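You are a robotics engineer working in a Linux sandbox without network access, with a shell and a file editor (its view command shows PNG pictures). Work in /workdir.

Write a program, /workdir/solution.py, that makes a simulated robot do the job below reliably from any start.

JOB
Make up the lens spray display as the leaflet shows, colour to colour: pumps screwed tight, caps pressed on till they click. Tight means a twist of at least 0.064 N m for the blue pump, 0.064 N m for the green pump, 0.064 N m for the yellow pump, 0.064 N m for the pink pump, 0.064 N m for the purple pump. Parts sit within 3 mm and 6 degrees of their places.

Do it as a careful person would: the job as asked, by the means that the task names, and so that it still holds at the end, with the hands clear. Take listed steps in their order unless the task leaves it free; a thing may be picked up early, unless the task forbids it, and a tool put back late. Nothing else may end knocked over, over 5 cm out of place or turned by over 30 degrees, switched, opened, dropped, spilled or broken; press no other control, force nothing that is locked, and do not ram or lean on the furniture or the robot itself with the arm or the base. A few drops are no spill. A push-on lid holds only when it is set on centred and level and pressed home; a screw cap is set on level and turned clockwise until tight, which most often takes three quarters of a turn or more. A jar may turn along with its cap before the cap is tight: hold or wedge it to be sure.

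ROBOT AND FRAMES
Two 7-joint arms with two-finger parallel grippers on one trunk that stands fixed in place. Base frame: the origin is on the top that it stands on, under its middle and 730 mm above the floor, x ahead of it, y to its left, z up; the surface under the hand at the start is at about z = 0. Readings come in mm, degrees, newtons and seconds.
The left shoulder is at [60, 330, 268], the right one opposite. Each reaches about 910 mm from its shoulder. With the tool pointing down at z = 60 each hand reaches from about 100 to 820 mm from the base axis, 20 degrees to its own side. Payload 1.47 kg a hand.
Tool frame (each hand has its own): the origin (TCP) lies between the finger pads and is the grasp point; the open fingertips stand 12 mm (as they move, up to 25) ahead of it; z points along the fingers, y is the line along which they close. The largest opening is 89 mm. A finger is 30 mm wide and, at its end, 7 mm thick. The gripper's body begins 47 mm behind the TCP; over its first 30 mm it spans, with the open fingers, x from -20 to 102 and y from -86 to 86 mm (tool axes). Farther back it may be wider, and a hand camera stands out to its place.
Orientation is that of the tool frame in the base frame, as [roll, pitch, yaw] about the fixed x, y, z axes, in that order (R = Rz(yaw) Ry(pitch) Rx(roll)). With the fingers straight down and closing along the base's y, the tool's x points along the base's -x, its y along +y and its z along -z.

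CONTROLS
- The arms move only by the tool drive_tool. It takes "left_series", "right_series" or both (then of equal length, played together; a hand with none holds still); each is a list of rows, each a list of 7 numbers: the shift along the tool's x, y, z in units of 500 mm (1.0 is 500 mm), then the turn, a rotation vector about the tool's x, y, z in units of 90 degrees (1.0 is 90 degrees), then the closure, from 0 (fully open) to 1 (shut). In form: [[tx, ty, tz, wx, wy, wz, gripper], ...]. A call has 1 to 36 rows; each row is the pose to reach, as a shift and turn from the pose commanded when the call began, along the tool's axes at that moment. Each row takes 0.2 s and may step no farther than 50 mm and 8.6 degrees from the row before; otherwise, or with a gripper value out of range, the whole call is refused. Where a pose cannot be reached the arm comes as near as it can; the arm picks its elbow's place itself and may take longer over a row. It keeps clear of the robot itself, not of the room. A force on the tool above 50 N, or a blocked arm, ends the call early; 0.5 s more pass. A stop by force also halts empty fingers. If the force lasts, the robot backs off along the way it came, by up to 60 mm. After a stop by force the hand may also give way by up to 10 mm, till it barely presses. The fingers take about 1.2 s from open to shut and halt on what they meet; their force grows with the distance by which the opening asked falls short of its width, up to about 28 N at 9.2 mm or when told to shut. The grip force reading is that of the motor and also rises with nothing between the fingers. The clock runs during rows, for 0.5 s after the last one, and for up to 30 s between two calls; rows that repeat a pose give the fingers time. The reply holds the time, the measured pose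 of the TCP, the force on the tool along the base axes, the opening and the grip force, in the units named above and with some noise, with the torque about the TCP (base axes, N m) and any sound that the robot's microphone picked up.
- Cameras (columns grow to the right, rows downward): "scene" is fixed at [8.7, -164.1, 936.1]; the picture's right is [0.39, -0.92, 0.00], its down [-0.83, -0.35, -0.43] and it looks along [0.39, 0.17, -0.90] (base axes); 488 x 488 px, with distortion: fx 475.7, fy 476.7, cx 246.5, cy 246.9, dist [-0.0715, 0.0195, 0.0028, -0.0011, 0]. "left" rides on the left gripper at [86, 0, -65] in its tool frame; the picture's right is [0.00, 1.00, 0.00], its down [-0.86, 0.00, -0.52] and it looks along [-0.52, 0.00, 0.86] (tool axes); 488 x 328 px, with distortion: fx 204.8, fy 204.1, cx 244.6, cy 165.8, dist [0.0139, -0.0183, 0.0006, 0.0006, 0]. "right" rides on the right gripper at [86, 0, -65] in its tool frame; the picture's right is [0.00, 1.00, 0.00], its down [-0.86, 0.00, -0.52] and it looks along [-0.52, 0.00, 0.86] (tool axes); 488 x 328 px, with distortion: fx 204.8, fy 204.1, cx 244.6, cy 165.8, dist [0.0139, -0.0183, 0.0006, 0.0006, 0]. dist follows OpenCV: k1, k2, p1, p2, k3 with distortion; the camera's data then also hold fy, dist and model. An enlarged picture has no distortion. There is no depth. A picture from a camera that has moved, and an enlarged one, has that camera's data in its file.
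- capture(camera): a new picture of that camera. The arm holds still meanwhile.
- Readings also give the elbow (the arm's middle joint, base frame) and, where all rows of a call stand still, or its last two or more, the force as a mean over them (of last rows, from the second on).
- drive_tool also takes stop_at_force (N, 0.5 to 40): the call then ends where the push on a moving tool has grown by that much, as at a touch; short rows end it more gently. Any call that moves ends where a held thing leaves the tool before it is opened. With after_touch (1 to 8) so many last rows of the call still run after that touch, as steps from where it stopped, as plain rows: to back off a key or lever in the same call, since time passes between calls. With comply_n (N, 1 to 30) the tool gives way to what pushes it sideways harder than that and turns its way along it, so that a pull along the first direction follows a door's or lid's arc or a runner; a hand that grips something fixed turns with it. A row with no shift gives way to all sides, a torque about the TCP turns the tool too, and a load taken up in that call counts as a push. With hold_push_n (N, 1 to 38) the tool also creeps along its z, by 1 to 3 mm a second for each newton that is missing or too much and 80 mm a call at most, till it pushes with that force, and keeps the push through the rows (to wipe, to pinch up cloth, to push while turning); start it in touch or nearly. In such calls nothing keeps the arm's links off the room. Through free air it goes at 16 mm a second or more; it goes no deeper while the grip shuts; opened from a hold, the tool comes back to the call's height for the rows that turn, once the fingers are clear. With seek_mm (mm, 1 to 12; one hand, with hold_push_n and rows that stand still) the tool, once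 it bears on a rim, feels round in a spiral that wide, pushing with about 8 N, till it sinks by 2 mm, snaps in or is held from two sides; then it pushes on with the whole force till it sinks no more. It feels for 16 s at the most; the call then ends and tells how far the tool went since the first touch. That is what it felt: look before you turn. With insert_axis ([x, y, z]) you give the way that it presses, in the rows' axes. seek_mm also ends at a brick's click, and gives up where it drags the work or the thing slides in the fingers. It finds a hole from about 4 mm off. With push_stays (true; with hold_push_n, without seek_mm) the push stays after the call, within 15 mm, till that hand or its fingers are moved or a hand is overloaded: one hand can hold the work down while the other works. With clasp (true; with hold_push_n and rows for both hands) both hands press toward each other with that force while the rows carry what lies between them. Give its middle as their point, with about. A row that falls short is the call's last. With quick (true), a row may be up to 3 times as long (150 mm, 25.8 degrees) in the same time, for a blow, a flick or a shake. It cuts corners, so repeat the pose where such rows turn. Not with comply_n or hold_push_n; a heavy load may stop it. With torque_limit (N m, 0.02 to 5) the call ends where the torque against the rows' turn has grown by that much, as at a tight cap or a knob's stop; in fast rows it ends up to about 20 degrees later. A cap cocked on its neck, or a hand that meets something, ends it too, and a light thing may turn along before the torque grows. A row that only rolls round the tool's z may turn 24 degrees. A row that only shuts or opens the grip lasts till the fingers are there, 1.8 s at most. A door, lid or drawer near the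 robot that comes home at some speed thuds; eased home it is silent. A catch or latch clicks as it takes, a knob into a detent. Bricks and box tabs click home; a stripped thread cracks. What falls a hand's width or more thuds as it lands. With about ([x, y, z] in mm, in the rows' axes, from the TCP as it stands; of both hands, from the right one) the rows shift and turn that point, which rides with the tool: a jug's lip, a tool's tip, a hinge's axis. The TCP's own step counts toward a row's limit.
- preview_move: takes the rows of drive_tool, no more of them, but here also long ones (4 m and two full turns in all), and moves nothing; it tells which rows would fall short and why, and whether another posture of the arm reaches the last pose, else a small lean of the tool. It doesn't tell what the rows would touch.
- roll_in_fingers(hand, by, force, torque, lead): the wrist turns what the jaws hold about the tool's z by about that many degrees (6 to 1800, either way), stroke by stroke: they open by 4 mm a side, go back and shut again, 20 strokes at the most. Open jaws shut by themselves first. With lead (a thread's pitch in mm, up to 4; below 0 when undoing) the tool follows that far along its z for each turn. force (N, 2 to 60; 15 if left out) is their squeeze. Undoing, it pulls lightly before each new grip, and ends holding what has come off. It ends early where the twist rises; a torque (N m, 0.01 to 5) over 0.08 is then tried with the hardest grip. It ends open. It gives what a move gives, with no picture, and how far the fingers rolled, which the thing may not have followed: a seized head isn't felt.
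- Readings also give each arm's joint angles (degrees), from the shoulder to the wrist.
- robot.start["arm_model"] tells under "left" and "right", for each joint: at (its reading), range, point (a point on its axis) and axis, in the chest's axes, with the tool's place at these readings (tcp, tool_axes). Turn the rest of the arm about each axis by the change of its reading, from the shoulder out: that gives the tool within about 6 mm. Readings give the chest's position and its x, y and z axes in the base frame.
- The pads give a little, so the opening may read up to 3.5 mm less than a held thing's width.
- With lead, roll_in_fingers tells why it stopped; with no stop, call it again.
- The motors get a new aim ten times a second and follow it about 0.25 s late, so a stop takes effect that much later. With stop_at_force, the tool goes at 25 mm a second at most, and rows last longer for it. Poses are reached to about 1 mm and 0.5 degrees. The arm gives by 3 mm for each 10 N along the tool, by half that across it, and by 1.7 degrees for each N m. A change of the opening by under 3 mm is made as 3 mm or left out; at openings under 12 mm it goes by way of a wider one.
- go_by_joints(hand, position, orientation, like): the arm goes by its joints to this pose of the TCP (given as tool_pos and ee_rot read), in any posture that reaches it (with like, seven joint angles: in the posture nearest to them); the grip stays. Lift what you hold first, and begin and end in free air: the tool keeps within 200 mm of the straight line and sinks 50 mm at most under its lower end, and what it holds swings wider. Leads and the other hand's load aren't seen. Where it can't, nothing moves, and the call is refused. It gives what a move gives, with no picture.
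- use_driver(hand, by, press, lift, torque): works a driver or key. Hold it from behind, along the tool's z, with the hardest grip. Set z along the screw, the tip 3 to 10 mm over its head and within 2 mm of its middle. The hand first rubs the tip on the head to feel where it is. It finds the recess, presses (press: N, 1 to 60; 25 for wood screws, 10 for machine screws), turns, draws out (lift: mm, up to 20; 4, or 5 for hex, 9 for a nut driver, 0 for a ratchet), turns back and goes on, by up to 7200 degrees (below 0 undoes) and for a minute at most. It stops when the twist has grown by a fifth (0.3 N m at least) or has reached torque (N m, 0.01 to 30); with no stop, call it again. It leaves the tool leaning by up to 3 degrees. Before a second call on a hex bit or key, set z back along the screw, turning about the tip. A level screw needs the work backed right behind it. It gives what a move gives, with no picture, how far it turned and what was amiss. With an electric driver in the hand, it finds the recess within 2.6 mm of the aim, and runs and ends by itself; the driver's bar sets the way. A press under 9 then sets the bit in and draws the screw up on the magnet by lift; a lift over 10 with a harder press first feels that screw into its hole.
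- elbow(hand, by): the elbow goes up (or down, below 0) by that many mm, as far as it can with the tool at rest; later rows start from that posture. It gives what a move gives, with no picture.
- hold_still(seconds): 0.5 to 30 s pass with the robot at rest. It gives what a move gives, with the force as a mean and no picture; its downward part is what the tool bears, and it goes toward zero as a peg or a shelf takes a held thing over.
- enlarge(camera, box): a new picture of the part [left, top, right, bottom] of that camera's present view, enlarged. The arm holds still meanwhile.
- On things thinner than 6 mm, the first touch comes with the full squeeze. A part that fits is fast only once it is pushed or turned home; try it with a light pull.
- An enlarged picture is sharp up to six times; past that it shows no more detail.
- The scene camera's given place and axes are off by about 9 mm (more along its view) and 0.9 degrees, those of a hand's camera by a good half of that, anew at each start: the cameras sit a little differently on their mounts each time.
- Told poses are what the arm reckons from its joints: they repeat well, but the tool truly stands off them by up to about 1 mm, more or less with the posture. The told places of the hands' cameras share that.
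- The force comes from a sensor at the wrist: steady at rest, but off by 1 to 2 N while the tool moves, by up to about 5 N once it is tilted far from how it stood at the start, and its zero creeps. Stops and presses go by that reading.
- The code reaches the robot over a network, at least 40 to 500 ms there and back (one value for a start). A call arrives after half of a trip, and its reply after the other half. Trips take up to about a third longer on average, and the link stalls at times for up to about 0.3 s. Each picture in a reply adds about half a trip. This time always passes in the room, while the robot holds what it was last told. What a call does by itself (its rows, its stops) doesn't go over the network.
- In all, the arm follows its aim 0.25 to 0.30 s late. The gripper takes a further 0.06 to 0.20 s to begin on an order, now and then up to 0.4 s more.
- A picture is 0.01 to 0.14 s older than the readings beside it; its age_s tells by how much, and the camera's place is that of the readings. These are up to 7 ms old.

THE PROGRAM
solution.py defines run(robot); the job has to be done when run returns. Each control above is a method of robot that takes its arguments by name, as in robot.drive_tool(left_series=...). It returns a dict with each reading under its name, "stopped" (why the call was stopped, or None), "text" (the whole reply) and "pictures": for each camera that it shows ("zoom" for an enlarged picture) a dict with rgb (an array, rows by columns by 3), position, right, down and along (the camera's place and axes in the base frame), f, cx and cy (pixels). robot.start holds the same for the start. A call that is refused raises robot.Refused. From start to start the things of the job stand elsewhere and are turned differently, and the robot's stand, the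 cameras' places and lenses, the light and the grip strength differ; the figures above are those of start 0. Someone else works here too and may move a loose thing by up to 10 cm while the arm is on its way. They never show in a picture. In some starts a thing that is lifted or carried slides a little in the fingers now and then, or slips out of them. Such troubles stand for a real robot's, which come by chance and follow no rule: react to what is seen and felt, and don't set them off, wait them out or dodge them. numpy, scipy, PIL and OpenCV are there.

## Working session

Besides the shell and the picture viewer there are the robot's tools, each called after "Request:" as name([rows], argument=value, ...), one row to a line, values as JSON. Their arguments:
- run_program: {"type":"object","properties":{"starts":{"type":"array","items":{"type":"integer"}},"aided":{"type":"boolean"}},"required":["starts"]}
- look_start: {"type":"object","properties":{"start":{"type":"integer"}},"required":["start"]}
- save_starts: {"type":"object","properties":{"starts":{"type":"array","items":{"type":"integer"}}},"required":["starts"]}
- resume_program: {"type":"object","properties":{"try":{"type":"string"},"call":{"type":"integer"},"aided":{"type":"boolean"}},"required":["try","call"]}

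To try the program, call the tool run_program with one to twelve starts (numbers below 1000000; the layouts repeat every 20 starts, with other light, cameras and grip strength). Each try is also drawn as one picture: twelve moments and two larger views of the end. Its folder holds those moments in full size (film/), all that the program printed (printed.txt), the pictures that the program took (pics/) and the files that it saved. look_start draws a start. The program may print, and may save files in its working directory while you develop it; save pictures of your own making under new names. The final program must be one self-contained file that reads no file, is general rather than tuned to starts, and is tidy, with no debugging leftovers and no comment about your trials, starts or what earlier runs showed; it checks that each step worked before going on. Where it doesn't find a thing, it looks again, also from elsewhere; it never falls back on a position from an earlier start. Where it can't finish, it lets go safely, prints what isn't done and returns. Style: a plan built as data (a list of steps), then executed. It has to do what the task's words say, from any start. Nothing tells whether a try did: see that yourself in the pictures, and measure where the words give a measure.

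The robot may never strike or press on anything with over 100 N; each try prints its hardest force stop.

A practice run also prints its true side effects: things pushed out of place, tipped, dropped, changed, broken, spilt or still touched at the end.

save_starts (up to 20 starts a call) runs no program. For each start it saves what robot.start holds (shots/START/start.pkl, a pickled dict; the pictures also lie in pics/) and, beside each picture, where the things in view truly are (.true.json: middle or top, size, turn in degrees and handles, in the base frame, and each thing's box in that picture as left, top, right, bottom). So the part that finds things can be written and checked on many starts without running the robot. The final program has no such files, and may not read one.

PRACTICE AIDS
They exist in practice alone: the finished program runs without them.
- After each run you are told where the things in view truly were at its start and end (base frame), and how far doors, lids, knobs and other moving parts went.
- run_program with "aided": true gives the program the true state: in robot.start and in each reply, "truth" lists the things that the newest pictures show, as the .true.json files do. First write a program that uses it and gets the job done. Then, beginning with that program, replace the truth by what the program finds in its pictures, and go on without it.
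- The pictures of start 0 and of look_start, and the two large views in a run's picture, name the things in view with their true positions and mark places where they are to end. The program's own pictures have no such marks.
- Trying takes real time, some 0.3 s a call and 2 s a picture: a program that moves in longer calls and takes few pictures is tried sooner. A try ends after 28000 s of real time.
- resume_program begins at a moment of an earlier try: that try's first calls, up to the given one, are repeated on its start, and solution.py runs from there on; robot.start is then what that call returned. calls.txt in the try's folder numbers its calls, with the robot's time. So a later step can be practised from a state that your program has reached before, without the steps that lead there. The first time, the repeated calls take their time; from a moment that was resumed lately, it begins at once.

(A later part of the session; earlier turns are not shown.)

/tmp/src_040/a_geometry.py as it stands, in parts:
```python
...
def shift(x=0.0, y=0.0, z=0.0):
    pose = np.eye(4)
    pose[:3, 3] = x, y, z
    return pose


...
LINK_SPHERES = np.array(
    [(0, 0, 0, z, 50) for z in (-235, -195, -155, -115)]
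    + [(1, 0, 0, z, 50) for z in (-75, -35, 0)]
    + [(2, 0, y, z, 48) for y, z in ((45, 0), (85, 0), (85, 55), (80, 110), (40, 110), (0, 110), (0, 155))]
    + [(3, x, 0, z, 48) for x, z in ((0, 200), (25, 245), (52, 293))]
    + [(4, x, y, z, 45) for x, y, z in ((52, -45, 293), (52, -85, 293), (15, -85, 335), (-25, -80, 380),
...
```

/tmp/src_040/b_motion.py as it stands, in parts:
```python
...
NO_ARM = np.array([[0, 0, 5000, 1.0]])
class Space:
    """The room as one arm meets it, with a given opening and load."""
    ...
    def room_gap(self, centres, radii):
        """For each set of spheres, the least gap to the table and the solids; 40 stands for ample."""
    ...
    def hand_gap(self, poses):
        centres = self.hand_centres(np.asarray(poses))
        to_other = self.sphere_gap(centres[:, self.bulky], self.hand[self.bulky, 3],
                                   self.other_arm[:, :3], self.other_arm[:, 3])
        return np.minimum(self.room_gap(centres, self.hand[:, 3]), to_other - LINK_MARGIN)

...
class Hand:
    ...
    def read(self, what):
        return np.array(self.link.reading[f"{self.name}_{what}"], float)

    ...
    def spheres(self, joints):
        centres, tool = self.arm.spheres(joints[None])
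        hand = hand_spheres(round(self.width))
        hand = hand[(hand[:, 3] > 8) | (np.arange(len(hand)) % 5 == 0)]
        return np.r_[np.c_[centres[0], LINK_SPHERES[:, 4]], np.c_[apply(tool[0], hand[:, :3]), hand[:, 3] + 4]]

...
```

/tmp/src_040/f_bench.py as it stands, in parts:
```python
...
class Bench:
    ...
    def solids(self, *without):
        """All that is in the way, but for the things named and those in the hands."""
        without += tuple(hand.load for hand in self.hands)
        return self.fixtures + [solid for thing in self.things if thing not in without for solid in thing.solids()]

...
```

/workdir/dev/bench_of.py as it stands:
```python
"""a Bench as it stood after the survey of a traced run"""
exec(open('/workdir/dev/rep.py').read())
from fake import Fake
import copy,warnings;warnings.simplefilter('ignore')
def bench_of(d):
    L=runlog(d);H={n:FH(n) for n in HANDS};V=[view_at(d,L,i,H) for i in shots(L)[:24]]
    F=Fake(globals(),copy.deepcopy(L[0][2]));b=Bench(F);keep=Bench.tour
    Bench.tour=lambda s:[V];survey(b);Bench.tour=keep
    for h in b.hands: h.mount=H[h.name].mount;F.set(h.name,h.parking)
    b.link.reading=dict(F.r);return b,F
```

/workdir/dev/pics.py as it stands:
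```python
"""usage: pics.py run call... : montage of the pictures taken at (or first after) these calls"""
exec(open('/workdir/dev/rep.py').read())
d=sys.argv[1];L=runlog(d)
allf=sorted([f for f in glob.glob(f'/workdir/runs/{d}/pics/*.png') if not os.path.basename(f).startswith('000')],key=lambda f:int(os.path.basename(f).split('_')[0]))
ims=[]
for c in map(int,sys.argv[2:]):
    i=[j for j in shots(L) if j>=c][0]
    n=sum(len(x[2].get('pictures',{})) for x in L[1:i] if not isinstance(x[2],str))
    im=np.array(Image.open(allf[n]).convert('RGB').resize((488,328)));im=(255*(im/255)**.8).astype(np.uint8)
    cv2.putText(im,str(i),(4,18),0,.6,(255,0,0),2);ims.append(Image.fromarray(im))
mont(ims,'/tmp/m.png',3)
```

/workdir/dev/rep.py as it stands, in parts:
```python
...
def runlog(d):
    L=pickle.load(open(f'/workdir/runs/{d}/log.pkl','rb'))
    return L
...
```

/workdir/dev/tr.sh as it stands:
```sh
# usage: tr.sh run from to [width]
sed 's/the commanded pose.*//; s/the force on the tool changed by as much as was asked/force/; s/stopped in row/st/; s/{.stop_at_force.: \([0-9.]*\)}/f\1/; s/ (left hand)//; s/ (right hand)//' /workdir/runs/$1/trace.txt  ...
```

Request:
run_program(starts=[1002,1005,1007,1008,1009,1011,1013,1018,1022,1025,1031,1037])

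```text
start 1002: the program ran to its end; ended at 969 s after 490 calls; force stops 0; side effects: none; picture: runs/041_start1002/film.png
truly, at the start (base frame, mm): counter block middle [330.0, -30.0, 14.0], turned -90.0 degrees; blue bottle middle [401.0, 178.0, 39.0], turned 44.0 degrees; green bottle middle [108.0, 142.0, 39.0], turned -178.0 degrees; yellow bottle middle [348.0, 221.0, 39.0], turned -76.0 degrees; pink bottle middle [445.0, 262.0, 39.0], turned 110.0 degrees; purple bottle middle [246.0, 195.0, 39.0], turned -147.0 degrees; header card middle [330.0, -253.0, 83.0], turned 0.0 degrees; blue pump middle [156.0, 211.0, 12.0], turned -24.0 degrees; blue cap middle [436.0, -311.0, 12.0], turned 51.0 degrees; green cap middle [281.0, -195.0, 12.0], turned 25.0 degrees; yellow pump middle [234.0, -15.0, 12.0], turned 3.0 degrees; yellow cap middle [243.0, 59.0, 12.0], turned -6.0 degrees; pink pump middle [410.0, 94.0, 12.0], turned -69.0 degrees; pink cap middle [154.0, -59.0, 12.0], turned 90.0 degrees; purple pump middle [106.0, -30.0, 12.0], turned -89.0 degrees; purple cap middle [164.0, 289.0, 12.0], turned 177.0 degrees
truly, at the end (base frame, mm): counter block middle [330.0, -30.0, 14.0], turned -90.0 degrees; blue bottle middle [319.0, 70.0, 47.0], turned -90.0 degrees; green bottle middle [319.0, 20.0, 47.0], turned -179.0 degrees; yellow bottle middle [318.0, -30.0, 47.0], turned 180.0 degrees; pink bottle middle [318.0, -80.0, 47.0], turned 1.0 degrees; purple bottle middle [318.0, -130.0, 47.0], turned -179.0 degrees; header card middle [358.0, -30.0, 88.0], turned 90.0 degrees; blue pump middle [319.0, 70.0, 67.0], turned 137.0 degrees; blue cap middle [319.0, 70.0, 102.0], turned -81.0 degrees; green pump middle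 [319.0, 20.0, 67.0], turned -134.0 degrees; green cap middle [319.0, 20.0, 102.0], turned 143.0 degrees; yellow pump middle [318.0, -30.0, 67.0], turned -165.0 degrees; yellow cap middle [318.0, -30.0, 102.0], turned -74.0 degrees; pink pump middle [318.0, -80.0, 67.0], turned -179.0 degrees; pink cap middle [318.0, -80.0, 102.0], turned 108.0 degrees; purple pump middle [318.0, -130.0, 67.0], turned 154.0 degrees
 306  611.9 slide [  7.9 -60. ]
 444  878.0 slide [-11.9  59.2]
 486  956.5   top 0.93 0.03 None
The display is made up.
calls 490 t 969.3 cpu 92 seeks 2

start 1005: the program ran to its end; ended at 975 s after 524 calls; force stops 0; side effects: none; picture: runs/041_start1005/film.png
truly, at the start (base frame, mm): counter block middle [380.0, 20.0, 14.0], turned -90.0 degrees; blue bottle middle [399.0, 271.0, 39.0], turned 64.0 degrees; green bottle middle [323.0, 291.0, 39.0], turned 85.0 degrees; yellow bottle middle [296.0, 82.0, 39.0], turned -170.0 degrees; pink bottle middle [260.0, 280.0, 39.0], turned -81.0 degrees; purple bottle middle [480.0, 207.0, 39.0], turned -59.0 degrees; header card middle [343.0, -235.0, 83.0], turned -31.0 degrees; blue pump middle [468.0, 12.0, 12.0], turned -88.0 degrees; blue cap middle [189.0, 48.0, 12.0], turned 18.0 degrees; green pump middle [258.0, -11.0, 12.0], turned -36.0 degrees; green cap middle [189.0, -86.0, 12.0], turned -73.0 degrees; yellow pump middle [492.0, 280.0, 12.0], turned -158.0 degrees; yellow cap middle [165.0, 100.0, 12.0], turned 13.0 degrees; pink pump middle [371.0, 212.0, 12.0], turned -20.0 degrees; pink cap middle [448.0, 131.0, 12.0], turned 65.0 degrees; purple pump middle [269.0, 158.0, 12.0], turned 138.0 degrees
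truly, at the end (base frame, mm): counter block middle [378.0, 20.0, 14.0], turned -91.0 degrees; blue bottle middle [368.0, 120.0, 47.0], turned -90.0 degrees; green bottle middle [367.0, 70.0, 47.0], turned 0.0 degrees; yellow bottle middle [367.0, 20.0, 47.0], turned 90.0 degrees; pink bottle middle [366.0, -30.0, 47.0], turned -90.0 degrees; purple bottle middle [365.0, -80.0, 47.0], turned -90.0 degrees; header card middle [406.0, 20.0, 88.0], turned -91.0 degrees; blue pump middle [368.0, 120.0, 67.0], turned 90.0 degrees; blue cap middle [368.0, 120.0, 102.0], turned 128.0 degrees; green pump middle [367.0, 70.0, 67.0], turned 90.0 degrees; green cap middle [367.0, 70.0, 102.0], turned 5.0 degrees; yellow pump middle [367.0, 20.0, 67.0], turned -148.0 degrees; yellow cap middle [367.0, 20.0, 102.0], turned -173.0 degrees; pink pump middle [366.0, -30.0, 67.0], turned -147.0 degrees; pink cap middle [366.0, -30.0, 102.0], turned 95.0 degrees; purple pump middle [365.0, -80.0, 67.0], turned 179.0 degrees
 294  555.1 slide [48.  0.]
 428  814.5 slide [-49.3  -0.2]
 448  847.7 !! slot card (card) : stopped in row 4 (right hand): the held thing left the tool; the commanded p
 449  848.9 search ['card']
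 509  947.4   top 0.90 3.57 None
 520  962.4   top 0.93 0.22 None
The display is made up.
calls 524 t 974.6 cpu 90 seeks 2

start 1007: the program ran to its end; ended at 1151 s after 477 calls; force stops 0; side effects: none; picture: runs/041_start1007/film.png
truly, at the start (base frame, mm): counter block middle [348.0, -13.0, 14.0], turned -99.0 degrees; blue bottle middle [327.0, 263.0, 39.0], turned 31.0 degrees; green bottle middle [247.0, 228.0, 39.0], turned 174.0 degrees; yellow bottle middle [253.0, 113.0, 39.0], turned 8.0 degrees; pink bottle middle [524.0, 270.0, 39.0], turned 47.0 degrees; purple bottle middle [444.0, 312.0, 39.0], turned -160.0 degrees; header card middle [355.0, -192.0, 83.0], turned 2.0 degrees; blue pump middle [352.0, -284.0, 12.0], turned -171.0 degrees; blue cap middle [510.0, -158.0, 12.0], turned 151.0 degrees; green pump middle [454.0, 50.0, 12.0], turned -117.0 degrees; green cap middle [171.0, -116.0, 12.0], turned -96.0 degrees; yellow pump middle [227.0, -63.0, 12.0], turned 17.0 degrees; yellow cap middle [133.0, 136.0, 12.0], turned -140.0 degrees; pink pump middle [568.0, -167.0, 12.0], turned -93.0 degrees; pink cap middle [186.0, 123.0, 12.0], turned 52.0 degrees; purple pump middle [401.0, 194.0, 12.0], turned 164.0 degrees
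truly, at the end (base frame, mm): counter block middle [348.0, -13.0, 14.0], turned -99.0 degrees; blue bottle middle [350.0, 88.0, 47.0], turned -98.0 degrees; green bottle middle [343.0, 38.0, 47.0], turned 171.0 degrees; yellow bottle middle [335.0, -11.0, 47.0], turned -8.0 degrees; pink bottle middle [328.0, -61.0, 47.0], turned -97.0 degrees; purple bottle middle [321.0, -110.0, 47.0], turned 171.0 degrees; header card middle [376.0, -16.0, 88.0], turned 82.0 degrees; blue pump middle [350.0, 88.0, 67.0], turned 172.0 degrees; blue cap middle [350.0, 88.0, 102.0], turned -134.0 degrees; green pump middle [343.0, 38.0, 67.0], turned -143.0 degrees; green cap middle [343.0, 38.0, 102.0], turned -136.0 degrees; yellow pump middle [335.0, -11.0, 67.0], turned 157.0 degrees; yellow cap middle [335.0, -11.0, 102.0], turned 81.0 degrees; pink pump middle [328.0, -61.0, 67.0], turned -129.0 degrees; pink cap middle [328.0, -61.0, 102.0], turned -108.0 degrees; purple pump middle [321.0, -110.0, 67.0], turned 139.0 degrees
 418 1002.2 !! press cap (purple cap) : the fingers did not shut on the purple cap as they should
 419 1004.0 search ['purple cap']
 429 1019.7   watch purple cap 0.70 6 [41.9 54.6  0.  -0.   0.  -5.3]  
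 473 1135.2   top 0.78 1.12 None
The display is made up.
calls 477 t 1151.1 cpu 80 seeks 2

start 1008: the program ran to its end; ended at 961 s after 498 calls; force stops 0; side effects: none; picture: runs/041_start1008/film.png
truly, at the start (base frame, mm): counter block middle [336.0, -18.0, 14.0], turned 80.0 degrees; blue bottle middle [277.0, 159.0, 39.0], turned -56.0 degrees; green bottle middle [216.0, 45.0, 39.0], turned -68.0 degrees; yellow bottle middle [425.0, 292.0, 39.0], turned 169.0 degrees; pink bottle middle [179.0, 168.0, 39.0], turned 11.0 degrees; purple bottle middle [395.0, 192.0, 39.0], turned 155.0 degrees; header card middle [345.0, -217.0, 83.0], turned -2.0 degrees; blue pump middle [479.0, 26.0, 49.0], turned -74.0 degrees; blue cap middle [442.0, 74.0, 12.0], turned -125.0 degrees; green pump middle [222.0, -33.0, 12.0], turned -58.0 degrees; green cap middle [91.0, 186.0, 12.0], turned -6.0 degrees; yellow pump middle [441.0, -82.0, 12.0], turned -34.0 degrees; yellow cap middle [479.0, -161.0, 12.0], turned -22.0 degrees; pink pump middle [325.0, 276.0, 12.0], turned 155.0 degrees; pink cap middle [111.0, 27.0, 12.0], turned -170.0 degrees; purple pump middle [496.0, 232.0, 12.0], turned 136.0 degrees
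truly, at the end (base frame, mm): counter block middle [335.0, -18.0, 14.0], turned 79.0 degrees; blue bottle middle [328.0, -118.0, 47.0], turned 79.0 degrees; green bottle middle [338.0, -69.0, 47.0], turned 80.0 degrees; yellow bottle middle [347.0, -20.0, 47.0], turned -100.0 degrees; pink bottle middle [356.0, 30.0, 47.0], turned -11.0 degrees; purple bottle middle [366.0, 78.0, 47.0], turned -100.0 degrees; header card middle [308.0, -13.0, 88.0], turned 79.0 degrees; blue pump middle [328.0, -118.0, 67.0], turned -70.0 degrees; blue cap middle [328.0, -118.0, 102.0], turned 71.0 degrees; green pump middle [338.0, -69.0, 67.0], turned 141.0 degrees; green cap middle [338.0, -69.0, 102.0], turned -43.0 degrees; yellow pump middle [347.0, -20.0, 67.0], turned 140.0 degrees; yellow cap middle [347.0, -20.0, 102.0], turned 65.0 degrees; pink pump middle [356.0, 30.0, 67.0], turned 78.0 degrees; pink cap middle [356.0, 30.0, 102.0], turned 20.0 degrees; purple pump middle [366.0, 78.0, 67.0], turned 125.0 degrees
 309  596.8 laid aside yellow pump
 378  736.8 !! press cap (green cap) : the fingers did not shut on the green cap as they should
 379  738.2 search ['green cap']
 389  751.5   watch green cap 0.33 6 [ 0.  0. -0. -0. -0. -0.] LOST 
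 397  767.3   watch green cap 0.52 9 [-93.5  16.2   0.    0.    0.   22.8]  
 494  951.9   top 0.95 0.45 None
The display is made up.
calls 498 t 961.3 cpu 95 seeks 0

start 1009: the program ran to its end; ended at 967 s after 500 calls; force stops 0; side effects: none; picture: runs/041_start1009/film.png
truly, at the start (base frame, mm): counter block middle [337.0, 64.0, 14.0], turned -85.0 degrees; blue bottle middle [249.0, 211.0, 39.0], turned 134.0 degrees; green bottle middle [89.0, 241.0, 39.0], turned 87.0 degrees; yellow bottle middle [237.0, -37.0, 39.0], turned 15.0 degrees; pink bottle middle [174.0, 172.0, 39.0], turned 127.0 degrees; purple bottle middle [368.0, 244.0, 39.0], turned -120.0 degrees; header card middle [426.0, -215.0, 83.0], turned -3.0 degrees; blue pump middle [492.0, -147.0, 12.0], turned -26.0 degrees; blue cap middle [264.0, -199.0, 12.0], turned 173.0 degrees; green pump middle [495.0, 122.0, 12.0], turned 81.0 degrees; green cap middle [214.0, -158.0, 12.0], turned -55.0 degrees; yellow pump middle [423.0, -144.0, 12.0], turned -152.0 degrees; yellow cap middle [233.0, 60.0, 12.0], turned -104.0 degrees; pink pump middle [448.0, 242.0, 12.0], turned -88.0 degrees; pink cap middle [358.0, -111.0, 12.0], turned 15.0 degrees; purple pump middle [127.0, -29.0, 12.0], turned -21.0 degrees
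truly, at the end (base frame, mm): counter block middle [337.0, 64.0, 14.0], turned -85.0 degrees; blue bottle middle [316.0, 162.0, 47.0], turned 5.0 degrees; green bottle middle [320.0, 112.0, 47.0], turned 95.0 degrees; yellow bottle middle [325.0, 63.0, 47.0], turned -85.0 degrees; pink bottle middle [330.0, 13.0, 47.0], turned -84.0 degrees; purple bottle middle [334.0, -37.0, 47.0], turned -176.0 degrees; header card middle [364.0, 67.0, 88.0], turned -85.0 degrees; blue pump middle [316.0, 162.0, 67.0], turned -175.0 degrees; blue cap middle [316.0, 162.0, 102.0], turned 84.0 degrees; green pump middle [320.0, 112.0, 67.0], turned -143.0 degrees; green cap middle [320.0, 112.0, 102.0], turned -122.0 degrees; yellow pump middle [325.0, 63.0, 67.0], turned 140.0 degrees; yellow cap middle [325.0, 63.0, 102.0], turned -170.0 degrees; pink pump middle [330.0, 13.0, 67.0], turned -159.0 degrees; pink cap middle [330.0, 13.0, 102.0], turned 50.0 degrees; purple pump middle [334.0, -37.0, 67.0], turned -149.0 degrees
 134  251.3 !! fit pump (blue pump) : the hand did not get down to the blue pump
 135  252.8 search ['blue pump']
 320  617.1 slide [-24.  -19.9]
 456  886.9 slide [23.7 17.8]
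 496  951.0   top 0.94 0.15 None
The display is made up.
calls 500 t 966.8 cpu 76 seeks 2

start 1011: the program ran to its end; ended at 1294 s after 567 calls; force stops 0; side effects: none; picture: runs/041_start1011/film.png
truly, at the start (base frame, mm): counter block middle [300.0, 57.0, 14.0], turned -91.0 degrees; blue bottle middle [256.0, 294.0, 39.0], turned -61.0 degrees; green bottle middle [170.0, -27.0, 39.0], turned 71.0 degrees; yellow bottle middle [394.0, 297.0, 39.0], turned 97.0 degrees; pink bottle middle [46.0, 238.0, 39.0], turned -43.0 degrees; purple bottle middle [88.0, 160.0, 39.0], turned -178.0 degrees; header card middle [336.0, -217.0, 83.0], turned 0.0 degrees; blue pump middle [337.0, -128.0, 12.0], turned -84.0 degrees; blue cap middle [227.0, 241.0, 12.0], turned 121.0 degrees; green pump middle [379.0, -306.0, 12.0], turned -56.0 degrees; green cap middle [211.0, -111.0, 12.0], turned 176.0 degrees; yellow pump middle [152.0, 103.0, 12.0], turned 17.0 degrees; yellow cap middle [307.0, 268.0, 12.0], turned 26.0 degrees; pink pump middle [141.0, 235.0, 12.0], turned -171.0 degrees; pink cap middle [224.0, -4.0, 12.0], turned 1.0 degrees; purple pump middle [411.0, 176.0, 12.0], turned -19.0 degrees
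truly, at the end (base frame, mm): counter block middle [301.0, 56.0, 14.0], turned -91.0 degrees; blue bottle middle [291.0, 156.0, 47.0], turned 0.0 degrees; green bottle middle [289.0, 106.0, 47.0], turned -90.0 degrees; yellow bottle middle [289.0, 56.0, 47.0], turned -1.0 degrees; pink bottle middle [288.0, 6.0, 47.0], turned 90.0 degrees; purple bottle middle [287.0, -44.0, 47.0], turned -91.0 degrees; header card middle [326.0, 56.0, 88.0], turned 89.0 degrees; blue pump middle [291.0, 156.0, 67.0], turned 55.0 degrees; blue cap middle [291.0, 156.0, 102.0], turned 121.0 degrees; green pump middle [289.0, 106.0, 67.0], turned -83.0 degrees; green cap middle [289.0, 106.0, 102.0], turned 73.0 degrees; yellow pump middle [289.0, 56.0, 67.0], turned 165.0 degrees; yellow cap middle [289.0, 56.0, 102.0], turned -11.0 degrees; pink pump middle [288.0, 6.0, 67.0], turned 45.0 degrees; pink cap middle [288.0, 6.0, 102.0], turned -137.0 degrees; purple pump middle [287.0, -44.0, 67.0], turned -153.0 degrees
  94  212.0 !! seat bottle (pink bottle) : the hand did not get down to the pink bottle
  95  214.1 search ['pink bottle']
 253  564.0 laid aside blue pump
 312  699.9 laid aside pink pump
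 318  704.8 !! fit pump (pink pump) : the pink pump is not where it was
 319  709.6 slide [-24.1 -19.9]
The display is made up.
calls 567 t 1294.1 cpu 93 seeks 1

start 1013: the program ran to its end; ended at 1056 s after 462 calls; force stops 0; side effects: none; picture: runs/041_start1013/film.png
truly, at the start (base frame, mm): counter block middle [402.0, 15.0, 14.0], turned -93.0 degrees; blue bottle middle [324.0, 267.0, 39.0], turned 134.0 degrees; green bottle middle [502.0, 201.0, 39.0], turned -10.0 degrees; yellow bottle middle [166.0, 160.0, 39.0], turned 122.0 degrees; pink bottle middle [267.0, 261.0, 39.0], turned 161.0 degrees; purple bottle middle [498.0, 300.0, 39.0], turned -147.0 degrees; header card middle [396.0, -205.0, 83.0], turned -18.0 degrees; blue pump middle [316.0, -51.0, 12.0], turned -104.0 degrees; blue cap middle [294.0, 55.0, 12.0], turned 161.0 degrees; green pump middle [425.0, 217.0, 12.0], turned 109.0 degrees; green cap middle [240.0, -221.0, 12.0], turned 130.0 degrees; yellow pump middle [189.0, 52.0, 12.0], turned -40.0 degrees; yellow cap middle [262.0, 5.0, 12.0], turned 71.0 degrees; pink pump middle [339.0, 207.0, 12.0], turned -51.0 degrees; pink cap middle [233.0, -115.0, 12.0], turned 152.0 degrees; purple pump middle [143.0, -83.0, 12.0], turned 15.0 degrees
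truly, at the end (base frame, mm): counter block middle [394.0, 19.0, 14.0], turned -97.0 degrees; blue bottle middle [394.0, 120.0, 47.0], turned -6.0 degrees; green bottle middle [388.0, 70.0, 47.0], turned 174.0 degrees; yellow bottle middle [382.0, 21.0, 47.0], turned -97.0 degrees; pink bottle middle [376.0, -29.0, 47.0], turned -6.0 degrees; purple bottle middle [370.0, -78.0, 47.0], turned 84.0 degrees; header card middle [421.0, 17.0, 88.0], turned -97.0 degrees; blue pump middle [394.0, 120.0, 67.0], turned 67.0 degrees; blue cap middle [394.0, 120.0, 102.0], turned -74.0 degrees; green pump middle [388.0, 70.0, 67.0], turned -141.0 degrees; green cap middle [388.0, 70.0, 102.0], turned 49.0 degrees; yellow pump middle [382.0, 21.0, 67.0], turned -142.0 degrees; yellow cap middle [382.0, 21.0, 102.0], turned 130.0 degrees; pink pump middle [376.0, -29.0, 67.0], turned -170.0 degrees; pink cap middle [376.0, -29.0, 102.0], turned -113.0 degrees; purple pump middle [370.0, -78.0, 67.0], turned -57.0 degrees
 449 1023.6   top 0.92 1.66 None
 458 1041.2   top 0.93 0.07 None
The display is made up.
calls 462 t 1055.3 cpu 78 seeks 2

start 1018: the program ran to its end; ended at 1071 s after 523 calls; force stops 0; side effects: none; picture: runs/041_start1018/film.png
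truly, at the start (base frame, mm): counter block middle [389.0, 43.0, 14.0], turned -75.0 degrees; blue bottle middle [537.0, 190.0, 39.0], turned -111.0 degrees; green bottle middle [168.0, 7.0, 39.0], turned 27.0 degrees; yellow bottle middle [284.0, 131.0, 39.0], turned -11.0 degrees; pink bottle middle [266.0, 268.0, 39.0], turned -6.0 degrees; purple bottle middle [456.0, 240.0, 39.0], turned 58.0 degrees; header card middle [285.0, -221.0, 83.0], turned -31.0 degrees; blue pump middle [524.0, 295.0, 12.0], turned -2.0 degrees; blue cap middle [256.0, 217.0, 12.0], turned 51.0 degrees; green pump middle [263.0, -22.0, 12.0], turned -170.0 degrees; green cap middle [488.0, 342.0, 12.0], turned -145.0 degrees; yellow pump middle [541.0, -78.0, 11.0], turned 3.0 degrees; yellow cap middle [382.0, 263.0, 12.0], turned 70.0 degrees; pink pump middle [505.0, 130.0, 49.0], turned -90.0 degrees; pink cap middle [208.0, 234.0, 12.0], turned 74.0 degrees; purple pump middle [461.0, -170.0, 12.0], turned -109.0 degrees
truly, at the end (base frame, mm): counter block middle [389.0, 43.0, 14.0], turned -75.0 degrees; blue bottle middle [352.0, 137.0, 47.0], turned 105.0 degrees; green bottle middle [365.0, 89.0, 47.0], turned 16.0 degrees; yellow bottle middle [378.0, 40.0, 47.0], turned -75.0 degrees; pink bottle middle [390.0, -8.0, 47.0], turned -75.0 degrees; purple bottle middle [402.0, -57.0, 47.0], turned 16.0 degrees; header card middle [415.0, 51.0, 88.0], turned -75.0 degrees; blue pump middle [352.0, 137.0, 67.0], turned -2.0 degrees; blue cap middle [352.0, 137.0, 102.0], turned -136.0 degrees; green pump middle [365.0, 89.0, 67.0], turned -42.0 degrees; green cap middle [365.0, 89.0, 102.0], turned 120.0 degrees; yellow pump middle [378.0, 40.0, 67.0], turned -165.0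 degrees; yellow cap middle [378.0, 40.0, 102.0], turned 148.0 degrees; pink pump middle [390.0, -8.0, 67.0], turned 36.0 degrees; pink cap middle [390.0, -8.0, 102.0], turned 52.0 degrees; purple pump middle [402.0, -57.0, 67.0], turned -42.0 degrees
 215  445.2 !! fit pump (purple pump) : the fingers did not shut on the purple pump as they should
 216  446.8 search ['purple pump']
 226  457.3   watch purple pump 0.38 6 [ 0. -0. -0. -0.  0. -0.] LOST 
 230  467.7   watch purple pump 0.51 9 [ -0.   78.3   4.  -31.6   0.    0. ]  
 248  504.8 laid aside blue pump
 291  594.3 slide [ 0.2 60. ]
The display is made up.
calls 523 t 1070.9 cpu 96 seeks 0

start 1022: the program ran to its end; ended at 940 s after 493 calls; force stops 0; side effects: none; picture: runs/041_start1022/film.png
truly, at the start (base frame, mm): counter block middle [330.0, -30.0, 14.0], turned -90.0 degrees; blue bottle middle [401.0, 178.0, 39.0], turned 44.0 degrees; green bottle middle [108.0, 142.0, 39.0], turned -178.0 degrees; yellow bottle middle [348.0, 221.0, 39.0], turned -76.0 degrees; pink bottle middle [445.0, 262.0, 39.0], turned 110.0 degrees; purple bottle middle [246.0, 195.0, 39.0], turned -147.0 degrees; header card middle [330.0, -253.0, 83.0], turned 0.0 degrees; blue pump middle [156.0, 211.0, 12.0], turned -24.0 degrees; blue cap middle [436.0, -311.0, 12.0], turned 51.0 degrees; green pump middle [171.0, -241.0, 12.0], turned 77.0 degrees; green cap middle [281.0, -195.0, 12.0], turned 25.0 degrees; yellow pump middle [234.0, -15.0, 12.0], turned 3.0 degrees; yellow cap middle [243.0, 59.0, 12.0], turned -6.0 degrees; pink pump middle [410.0, 94.0, 12.0], turned -69.0 degrees; pink cap middle [154.0, -59.0, 12.0], turned 90.0 degrees; purple pump middle [106.0, -30.0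, 12.0], turned -89.0 degrees
truly, at the end (base frame, mm): counter block middle [330.0, -30.0, 14.0], turned -90.0 degrees; blue bottle middle [318.0, 70.0, 47.0], turned -89.0 degrees; green bottle middle [318.0, 20.0, 47.0], turned -179.0 degrees; yellow bottle middle [318.0, -30.0, 47.0], turned -180.0 degrees; pink bottle middle [318.0, -80.0, 47.0], turned 90.0 degrees; purple bottle middle [318.0, -130.0, 47.0], turned 90.0 degrees; header card middle [358.0, -29.0, 88.0], turned 90.0 degrees; blue pump middle [318.0, 70.0, 67.0], turned 136.0 degrees; blue cap middle [318.0, 70.0, 102.0], turned -39.0 degrees; green pump middle [318.0, 20.0, 67.0], turned -25.0 degrees; green cap middle [318.0, 20.0, 102.0], turned 111.0 degrees; yellow pump middle [318.0, -30.0, 67.0], turned -165.0 degrees; yellow cap middle [318.0, -30.0, 102.0], turned -42.0 degrees; pink pump middle [318.0, -80.0, 67.0], turned -179.0 degrees; pink cap middle [318.0, -80.0, 102.0], turned 100.0 degrees; purple pump middle [318.0, -130.0, 67.0], turned -180.0 degrees
 309  594.8 slide [  8.1 -60. ]
 446  851.8 slide [-9.1 59.3]
 489  928.0   top 0.80 0.19 None
The display is made up.
calls 493 t 940.0 cpu 88 seeks 3

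start 1025: the program ran to its end; ended at 910 s after 469 calls; force stops 0; side effects: none; picture: runs/041_start1025/film.png
truly, at the start (base frame, mm): counter block middle [380.0, 20.0, 14.0], turned -90.0 degrees; blue bottle middle [399.0, 271.0, 39.0], turned 64.0 degrees; green bottle middle [323.0, 291.0, 39.0], turned 85.0 degrees; yellow bottle middle [296.0, 82.0, 39.0], turned -170.0 degrees; pink bottle middle [260.0, 280.0, 39.0], turned -81.0 degrees; purple bottle middle [480.0, 207.0, 39.0], turned -59.0 degrees; header card middle [343.0, -235.0, 83.0], turned -31.0 degrees; blue pump middle [468.0, 12.0, 12.0], turned -88.0 degrees; blue cap middle [189.0, 48.0, 12.0], turned 18.0 degrees; green pump middle [258.0, -11.0, 12.0], turned -36.0 degrees; green cap middle [189.0, -86.0, 12.0], turned -73.0 degrees; yellow pump middle [492.0, 280.0, 12.0], turned -158.0 degrees; yellow cap middle [165.0, 100.0, 12.0], turned 13.0 degrees; pink pump middle [371.0, 212.0, 12.0], turned -20.0 degrees; pink cap middle [448.0, 131.0, 12.0], turned 65.0 degrees; purple pump middle [269.0, 158.0, 12.0], turned 138.0 degrees
truly, at the end (base frame, mm): counter block middle [380.0, 20.0, 14.0], turned -90.0 degrees; blue bottle middle [368.0, 120.0, 47.0], turned -89.0 degrees; green bottle middle [367.0, 70.0, 47.0], turned 0.0 degrees; yellow bottle middle [368.0, 20.0, 47.0], turned 91.0 degrees; pink bottle middle [368.0, -30.0, 47.0], turned -89.0 degrees; purple bottle middle [368.0, -80.0, 47.0], turned -88.0 degrees; header card middle [407.0, 20.0, 88.0], turned -90.0 degrees; blue pump middle [368.0, 120.0, 67.0], turned 94.0 degrees; blue cap middle [368.0, 120.0, 102.0], turned 49.0 degrees; green pump middle [367.0, 70.0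, 67.0], turned 89.0 degrees; green cap middle [367.0, 70.0, 102.0], turned 42.0 degrees; yellow pump middle [368.0, 20.0, 67.0], turned -45.0 degrees; yellow cap middle [368.0, 20.0, 102.0], turned -8.0 degrees; pink pump middle [368.0, -30.0, 67.0], turned -164.0 degrees; pink cap middle [368.0, -30.0, 102.0], turned 6.0 degrees; purple pump middle [368.0, -80.0, 67.0], turned 32.0 degrees
 291  566.7 slide [48.  -0.3]
 427  826.2 slide [-48.3   1.4]
 465  897.5   top 0.90 0.17 None
The display is made up.
calls 469 t 909.7 cpu 83 seeks 0

start 1031: the program ran to its end; ended at 1029 s after 557 calls; force stops 0; side effects: none; picture: runs/041_start1031/film.png
truly, at the start (base frame, mm): counter block middle [300.0, 57.0, 14.0], turned -91.0 degrees; blue bottle middle [256.0, 294.0, 39.0], turned -61.0 degrees; green bottle middle [170.0, -27.0, 39.0], turned 71.0 degrees; yellow bottle middle [394.0, 297.0, 39.0], turned 97.0 degrees; pink bottle middle [46.0, 238.0, 39.0], turned -43.0 degrees; purple bottle middle [88.0, 160.0, 39.0], turned -178.0 degrees; header card middle [336.0, -217.0, 83.0], turned 0.0 degrees; blue pump middle [337.0, -128.0, 12.0], turned -84.0 degrees; blue cap middle [227.0, 241.0, 12.0], turned 121.0 degrees; green pump middle [379.0, -306.0, 12.0], turned -56.0 degrees; green cap middle [211.0, -111.0, 12.0], turned 176.0 degrees; yellow pump middle [152.0, 103.0, 12.0], turned 17.0 degrees; yellow cap middle [307.0, 268.0, 12.0], turned 26.0 degrees; pink pump middle [141.0, 235.0, 12.0], turned -171.0 degrees; pink cap middle [224.0, -4.0, 12.0], turned 1.0 degrees; purple pump middle [411.0, 176.0, 12.0], turned -19.0 degrees
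truly, at the end (base frame, mm): counter block middle [299.0, 56.0, 14.0], turned -94.0 degrees; blue bottle middle [294.0, 156.0, 47.0], turned -3.0 degrees; green bottle middle [290.0, 106.0, 47.0], turned -93.0 degrees; yellow bottle middle [287.0, 57.0, 47.0], turned 86.0 degrees; pink bottle middle [284.0, 6.0, 47.0], turned -93.0 degrees; purple bottle middle [281.0, -43.0, 47.0], turned 88.0 degrees; header card middle [327.0, 55.0, 88.0], turned 86.0 degrees; blue pump middle [294.0, 156.0, 67.0], turned -168.0 degrees; blue cap middle [294.0, 156.0, 102.0], turned -38.0 degrees; green pump middle [290.0, 106.0, 67.0], turned 132.0 degrees; green cap middle [290.0, 106.0, 102.0], turned -29.0 degrees; yellow pump middle [287.0, 57.0, 67.0], turned 174.0 degrees; yellow cap middle [287.0, 57.0, 102.0], turned 161.0 degrees; pink pump middle [284.0, 6.0, 67.0], turned -179.0 degrees; pink cap middle [284.0, 6.0, 102.0], turned 66.0 degrees; purple pump middle [281.0, -43.0, 67.0], turned -153.0 degrees
  99  180.2 !! seat bottle (pink bottle) : the hand did not get down to the pink bottle
 100  182.0 search ['pink bottle']
 256  453.6 laid aside blue pump
 317  564.3 laid aside pink pump
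 359  647.4 slide [-24. -20.]
 388  698.1 laid aside purple pump
The display is made up.
calls 557 t 1029.2 cpu 89 seeks 3

start 1037: the program ran to its end; ended at 1048 s after 476 calls; force stops 0; side effects: none; picture: runs/041_start1037/film.png
truly, at the start (base frame, mm): counter block middle [376.0, -64.0, 14.0], turned -90.0 degrees; blue bottle middle [203.0, 74.0, 39.0], turned -10.0 degrees; green bottle middle [261.0, 21.0, 39.0], turned 170.0 degrees; yellow bottle middle [376.0, 146.0, 39.0], turned -55.0 degrees; pink bottle middle [276.0, -129.0, 39.0], turned 72.0 degrees; purple bottle middle [167.0, 220.0, 39.0], turned -170.0 degrees; header card middle [380.0, -303.0, 83.0], turned 0.0 degrees; blue pump middle [544.0, -250.0, 12.0], turned 97.0 degrees; blue cap middle [230.0, -43.0, 12.0], turned 38.0 degrees; green pump middle [199.0, -331.0, 12.0], turned -20.0 degrees; green cap middle [308.0, 79.0, 12.0], turned -10.0 degrees; yellow pump middle [443.0, 220.0, 12.0], turned 23.0 degrees; yellow cap middle [184.0, -249.0, 12.0], turned -125.0 degrees; pink pump middle [498.0, 122.0, 12.0], turned 102.0 degrees; pink cap middle [294.0, -40.0, 12.0], turned 104.0 degrees; purple pump middle [310.0, -245.0, 12.0], turned -171.0 degrees
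truly, at the end (base frame, mm): counter block middle [373.0, -62.0, 14.0], turned -90.0 degrees; blue bottle middle [361.0, 38.0, 47.0], turned -179.0 degrees; green bottle middle [360.0, -12.0, 47.0], turned 1.0 degrees; yellow bottle middle [361.0, -62.0, 47.0], turned -89.0 degrees; pink bottle middle [361.0, -112.0, 47.0], turned -90.0 degrees; purple bottle middle [361.0, -162.0, 47.0], turned 91.0 degrees; header card middle [399.0, -61.0, 88.0], turned 90.0 degrees; blue pump middle [361.0, 38.0, 67.0], turned 69.0 degrees; blue cap middle [361.0, 38.0, 102.0], turned 163.0 degrees; green pump middle [360.0, -12.0, 67.0], turned -59.0 degrees; green cap middle [360.0, -12.0, 102.0], turned 132.0 degrees; yellow pump middle [361.0, -62.0, 67.0], turned -179.0 degrees; yellow cap middle [361.0, -62.0, 102.0], turned 84.0 degrees; pink pump middle [361.0, -112.0, 67.0], turned 46.0 degrees; pink cap middle [361.0, -112.0, 102.0], turned -161.0 degrees; purple pump middle [361.0, -162.0, 67.0], turned 151.0 degrees
 219  473.1 !! fit pump (yellow pump) : the yellow pump is not where it was
 319  686.0 !! fit pump (yellow pump) : the yellow pump is not where it was
 472 1033.6   top 0.94 0.35 None
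The display is made up.
calls 476 t 1047.9 cpu 77 seeks 1
```

```bash
cd /workdir; cp -r src /tmp/src_041; sh dev/tr.sh 041_start1011 86 125 230 | grep -v "sight"; echo; grep -A14 "STEP right card" runs/041_start1011/trace.txt | cut -c1-120; echo; sh dev/tr.sh 041_start1009 126 140 230 | grep -v sight; echo; sh dev/tr.sh 041_start1031 90 101 260
```

```text
  89  200.7   refind block 0.80 2 [-0.3  0.6  0.   0.  -0.  -0.1]  
  89  200.7   offset yellow bottle 0.78 0.33 None None
  89  200.7 STEP seat bottle (pink bottle) 1
  89  200.7 TAKE pink bottle left lean 30 30 at [ 47.  238.9   0. ]
  93  206.8   refind pink bottle 0.89 2 [ 1.  -0.4 -0.   0.  -0.   1.3]  
  94  212.0     l drive f5 [ 36.5 226.5 107.4] w 37.30 F [-0.1 -0.6 -0.2] M [0.06, 0.01, 0.03] ["left hand out of reach, approached as far as the arm can: row 4 (row 4: the arm would meet the robot's body; short by 13.0 mm and 0.0
  94  212.0 !! seat bottle (pink bottle) : the hand did not get down to the pink bottle
  94  212.0 recover
  95  214.1 search ['pink bottle']
 105  227.0 STEP seat bottle (purple bottle) 1
 105  227.0 TAKE purple bottle left lean 20 20 at [ 89.8 160.2  -0. ]
 109  233.8   refind purple bottle 0.81 2 [-1.3 -0.4 -0.  -0.  -0.   0.2]  
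 110  240.5     l drive f5 [ 88.8 155.6  69.9] w 52.00 F [-0.2 -0.7 -0.1] M [0.09, -0.01, -0.01] []
 111  242.3   gripped 28.10 [ 0.2 -0.  -0.4 -0.  -0.  -0. ]
 115  252.5   refind block 0.76 1 [ 0.8 -0.2  0.   0.   0.   0.1]  
 116  257.7     l drive f4 [290.2 -43.1 107.2] w 28.10 F [ 0.  -0.1 -0.5] M [0.03, 0.02, 0.01] []
 118  257.7   refind block 0.87 2 [-0.  -0.3  0.   0.   0.  -0.1]  
 119  261.6     l drive f3 [290.9 -43.4  97. ] w 28.10 F [-0.2 -0.5  0.7] M [0.1, 0.04, -0.03] ["st 6: force; 
 120  263.2     l drive f7 [290.9 -43.3  97. ] w 28.10 F [-0.3 -0.3  0.7] M [0.14, 0.04, -0.03] ["st 3: force; 
 121  269.7     l drive {'hold_push_n': 5, 'seek_mm': 3} [290.7 -43.8  78.2] w 28.10 F [-0.1  0.   0.9] M [0.15, -0.06, -0.01] ['the left tool went since the first touch: [-0.2, -0.3, -18.8]', 'st 3: it sank and bears again, or is
 122  271.1     l drive f3 [291.1 -43.9  78.2] w 28.10 F [ 0.1 -0.4  0.5] M [0.1, 0.0, -0.02] ["st 2: force; 

 549 1250.7 STEP right card 1
 554 1256.9   refind block 0.53 2 [ 0.4 -0.3  0.   0.   0.  -0.1]  
 554 1256.9   sight [-0.3  0.7  1.   0.6  0.   0. ]
 554 1256.9   top 0.93 2.79 None
 555 1264.3     l drive {'stop_at_force': 4} [326.9 100.3 153.1] w 35.60 F [-0.3  0.5  1. ] M [-0.08, -0.06, 0.0] []
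 560 1274.4   left 8.10
 563 1276.0   refind block 0.53 2 [0.1 0.1 0.  0.  0.  0. ]  
 563 1276.0   sight [-0.2  0.6  0.8  0.6  0.1  0. ]
 563 1276.0   top 0.93 0.89 None
 563 1276.0 STEP inspect 1
 567 1286.3   refind block 0.75 2 [-0.3  1.3  0.   0.  -0.   0. ]  
 567 1286.3   sight [ 0.1 -0.   0.6  0.2 -0.  -0. ]
 567 1286.3   offset card 0.90 -1.85 None None
 567 1286.3   offset blue cap 0.59 -0.93 None None
 567 1286.3   offset green cap 0.60 -1.16 None None

 127  242.2   refind block 0.75 2 [-0.2 -0.2  0.  -0.   0.   0.3]  
 127  242.2   offset purple bottle 0.75 -0.86 None None
 127  242.2 STEP fit pump (blue pump) 1
 127  242.2 TAKE blue pump left lean 0 90 at [ 498.4 -150.4   11.4]
 133  248.2   refind blue pump 0.66 4 [-0.  -0.8 -0.2 -0.   0.   0. ]  
 134  251.3     l drive f5 [ 504.1 -154.3  118.1] w 31.90 F [-0.1  0.3 -1.2] M [-0.02, 0.01, 0.01] ["st 2: force; 
 134  251.3 !! fit pump (blue pump) : the hand did not get down to the blue pump
 134  251.3 recover
 135  252.8 search ['blue pump']

  90  169.5     l drive f3 [289.5  59.   74.1] w 28.10 F [0.1 0.3 0.6] M [-0.04, 0.04, 0.01] ["st 2: force; 
  94  172.3   refind block 0.78 2 [-0.5  0.2  0.  -0.  -0.   0. ]  
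  94  172.3   sight [ 0.3 -0.3  0.4 -0.3 -0.   0. ]
  94  172.3   offset yellow bottle 0.80 1.22 None None
  94  172.3 STEP seat bottle (pink bottle) 1
  94  172.3 TAKE pink bottle left lean 30 30 at [ 46.5 238.5   0. ]
  98  176.4   refind pink bottle 0.87 2 [ 0.7  0.1  0.  -0.  -0.   0.6]  
  99  180.2     l drive f5 [ 35.8 226.4 107.9] w 37.30 F [0.5 0.3 0.1] M [-0.02, 0.07, 0.02] ["left hand out of reach, approached as far as the arm can: row 4 (row 4: the arm would meet the robot's body; short by 13.0 mm and 0.0 degrees)"]
  99  180.2 !! seat bottle (pink bottle) : the hand did not get down to the pink bottle
  99  180.2 recover
 100  182.0 search ['pink bottle']
```

```bash
cd /workdir; cat > /tmp/t11.py <<'E'
exec(open('/workdir/dev/bench_of.py').read())
np.set_printoptions(precision=1,suppress=True,linewidth=200)
d='041_start1009';L=runlog(d)
for j in range(127,136):
    a,k,r=L[j]
    if 'left_tool_pos' in r: print(j,a,r['t'],r['left_tool_pos'],r['left_ee_rot'],r['left_contact_force'],r['left_moment'],r['left_joint angles'],r['stopped'])
print([l for l in L[133][2]['text'].split('\n') if not l.startswith(('left_','right_'))])
b,F=bench_of(d);h=b.hands[0];r=L[133][2];q=np.array(r['left_joint angles'])
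T=shift(*r['left_tool_pos']);T[:3,:3]=Rotation.from_euler('xyz',r['left_ee_rot'],degrees=True).as_matrix()
for n,s in [(str(t),t.solids()) for t in b.things if t.kind not in('bottle','cap','pump')]+[(f'fix{k}',[s]) for k,s in enumerate(b.fixtures)]:
    S=Space(h.arm,s,NO_ARM,32);hg=S.hand_gap([T])[0];c,_=h.arm.spheres(q[None]);m=h.arm.sphere_link>=3;lg=S.room_gap(c[:,m],LINK_SPHERES[m,4])[0]
    if min(hg,lg)<39: print(n,round(hg,1),round(lg,1))
E
python3 /tmp/t11.py; grep -n "card" runs/041_start1009/trace.txt | head -5 | cut -c1-150; python3 dev/pics.py 041_start1009 129 131 136; ls runs/041_start1009/film
```

```text
127 drive_tool 244.7 [334.0, -37.9, 173.7] [-179.5, -0.4, 95.2] [0.1, 0.1, -0.2] [-0.02, 0.02, 0.0] [55.7, 1.9, -2.5, 124.0, 0.4, 54.7, 148.1] None
128 go_by_joints 248.2 [506.1, -154.3, 127.7] [179.8, 0.1, -26.1] [0.1, 0.1, 0.2] [-0.02, 0.03, -0.01] [49.8, 43.2, -3.9, 71.3, 3.1, 65.7, 19.6] None
133 drive_tool 251.3 [504.1, -154.3, 118.1] [-179.7, 0.0, -26.0] [-0.1, 0.3, -1.2] [-0.02, 0.01, 0.01] [50.2, 43.4, -3.9, 72.5, 2.7, 64.2, 20.1] stopped in row 2 (left hand): the force on the tool changed by as much as was asked; the commanded pose now lies on the row's line, as far along as the tool got
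134 drive_tool 252.8 [504.3, -153.7, 218.9] [-179.8, -0.2, -26.0] [0.1, -0.1, -0.7] [0.02, 0.03, 0.0] [49.6, 40.3, -3.6, 61.2, 2.1, 78.5, 20.5] None
135 drive_tool 254.7 [504.4, -153.9, 219.8] [-179.8, -0.3, -26.0] [0.2, 0.1, -0.1] [-0.02, 0.06, 0.0] [49.6, 40.3, -3.6, 61.1, 2.1, 78.5, 20.5] None
['t: 251.3', "left joints allow a turn about the tool's z of: [210.0, -170.0]", 'chest position: [-0.1, -0.0, 267.8]', 'chest axes: [[1.0, 0.0, -0.0001], [0.0, 1.0, 0.0], [0.0001, 0.0, 1.0]]', "stopped in row 2 (left hand): the force on the tool changed by as much as was asked; the commanded pose now lies on the row's line, as far along as the tool got"]
card 4.4 40.0
293: 468  904.5 STEP slot card (card) 1
294: 468  904.5 TAKE card right lean 0 0 at [ 426.4 -217.2    3. ]
295: 472  908.8   refind card 0.77 2 [ 1.3 -0.4  0.  -0.  -0.  -0. ]  
308: 491  946.3 STEP right card 1
315: 500  959.8   offset card 0.88 -0.91 None None
00_0s.png
01_31s.png
02_101s.png
03_134s.png
04_172s.png
05_217s.png
06_310s.png
07_394s.png
08_488s.png
09_608s.png
10_840s.png
11_967s.png
```

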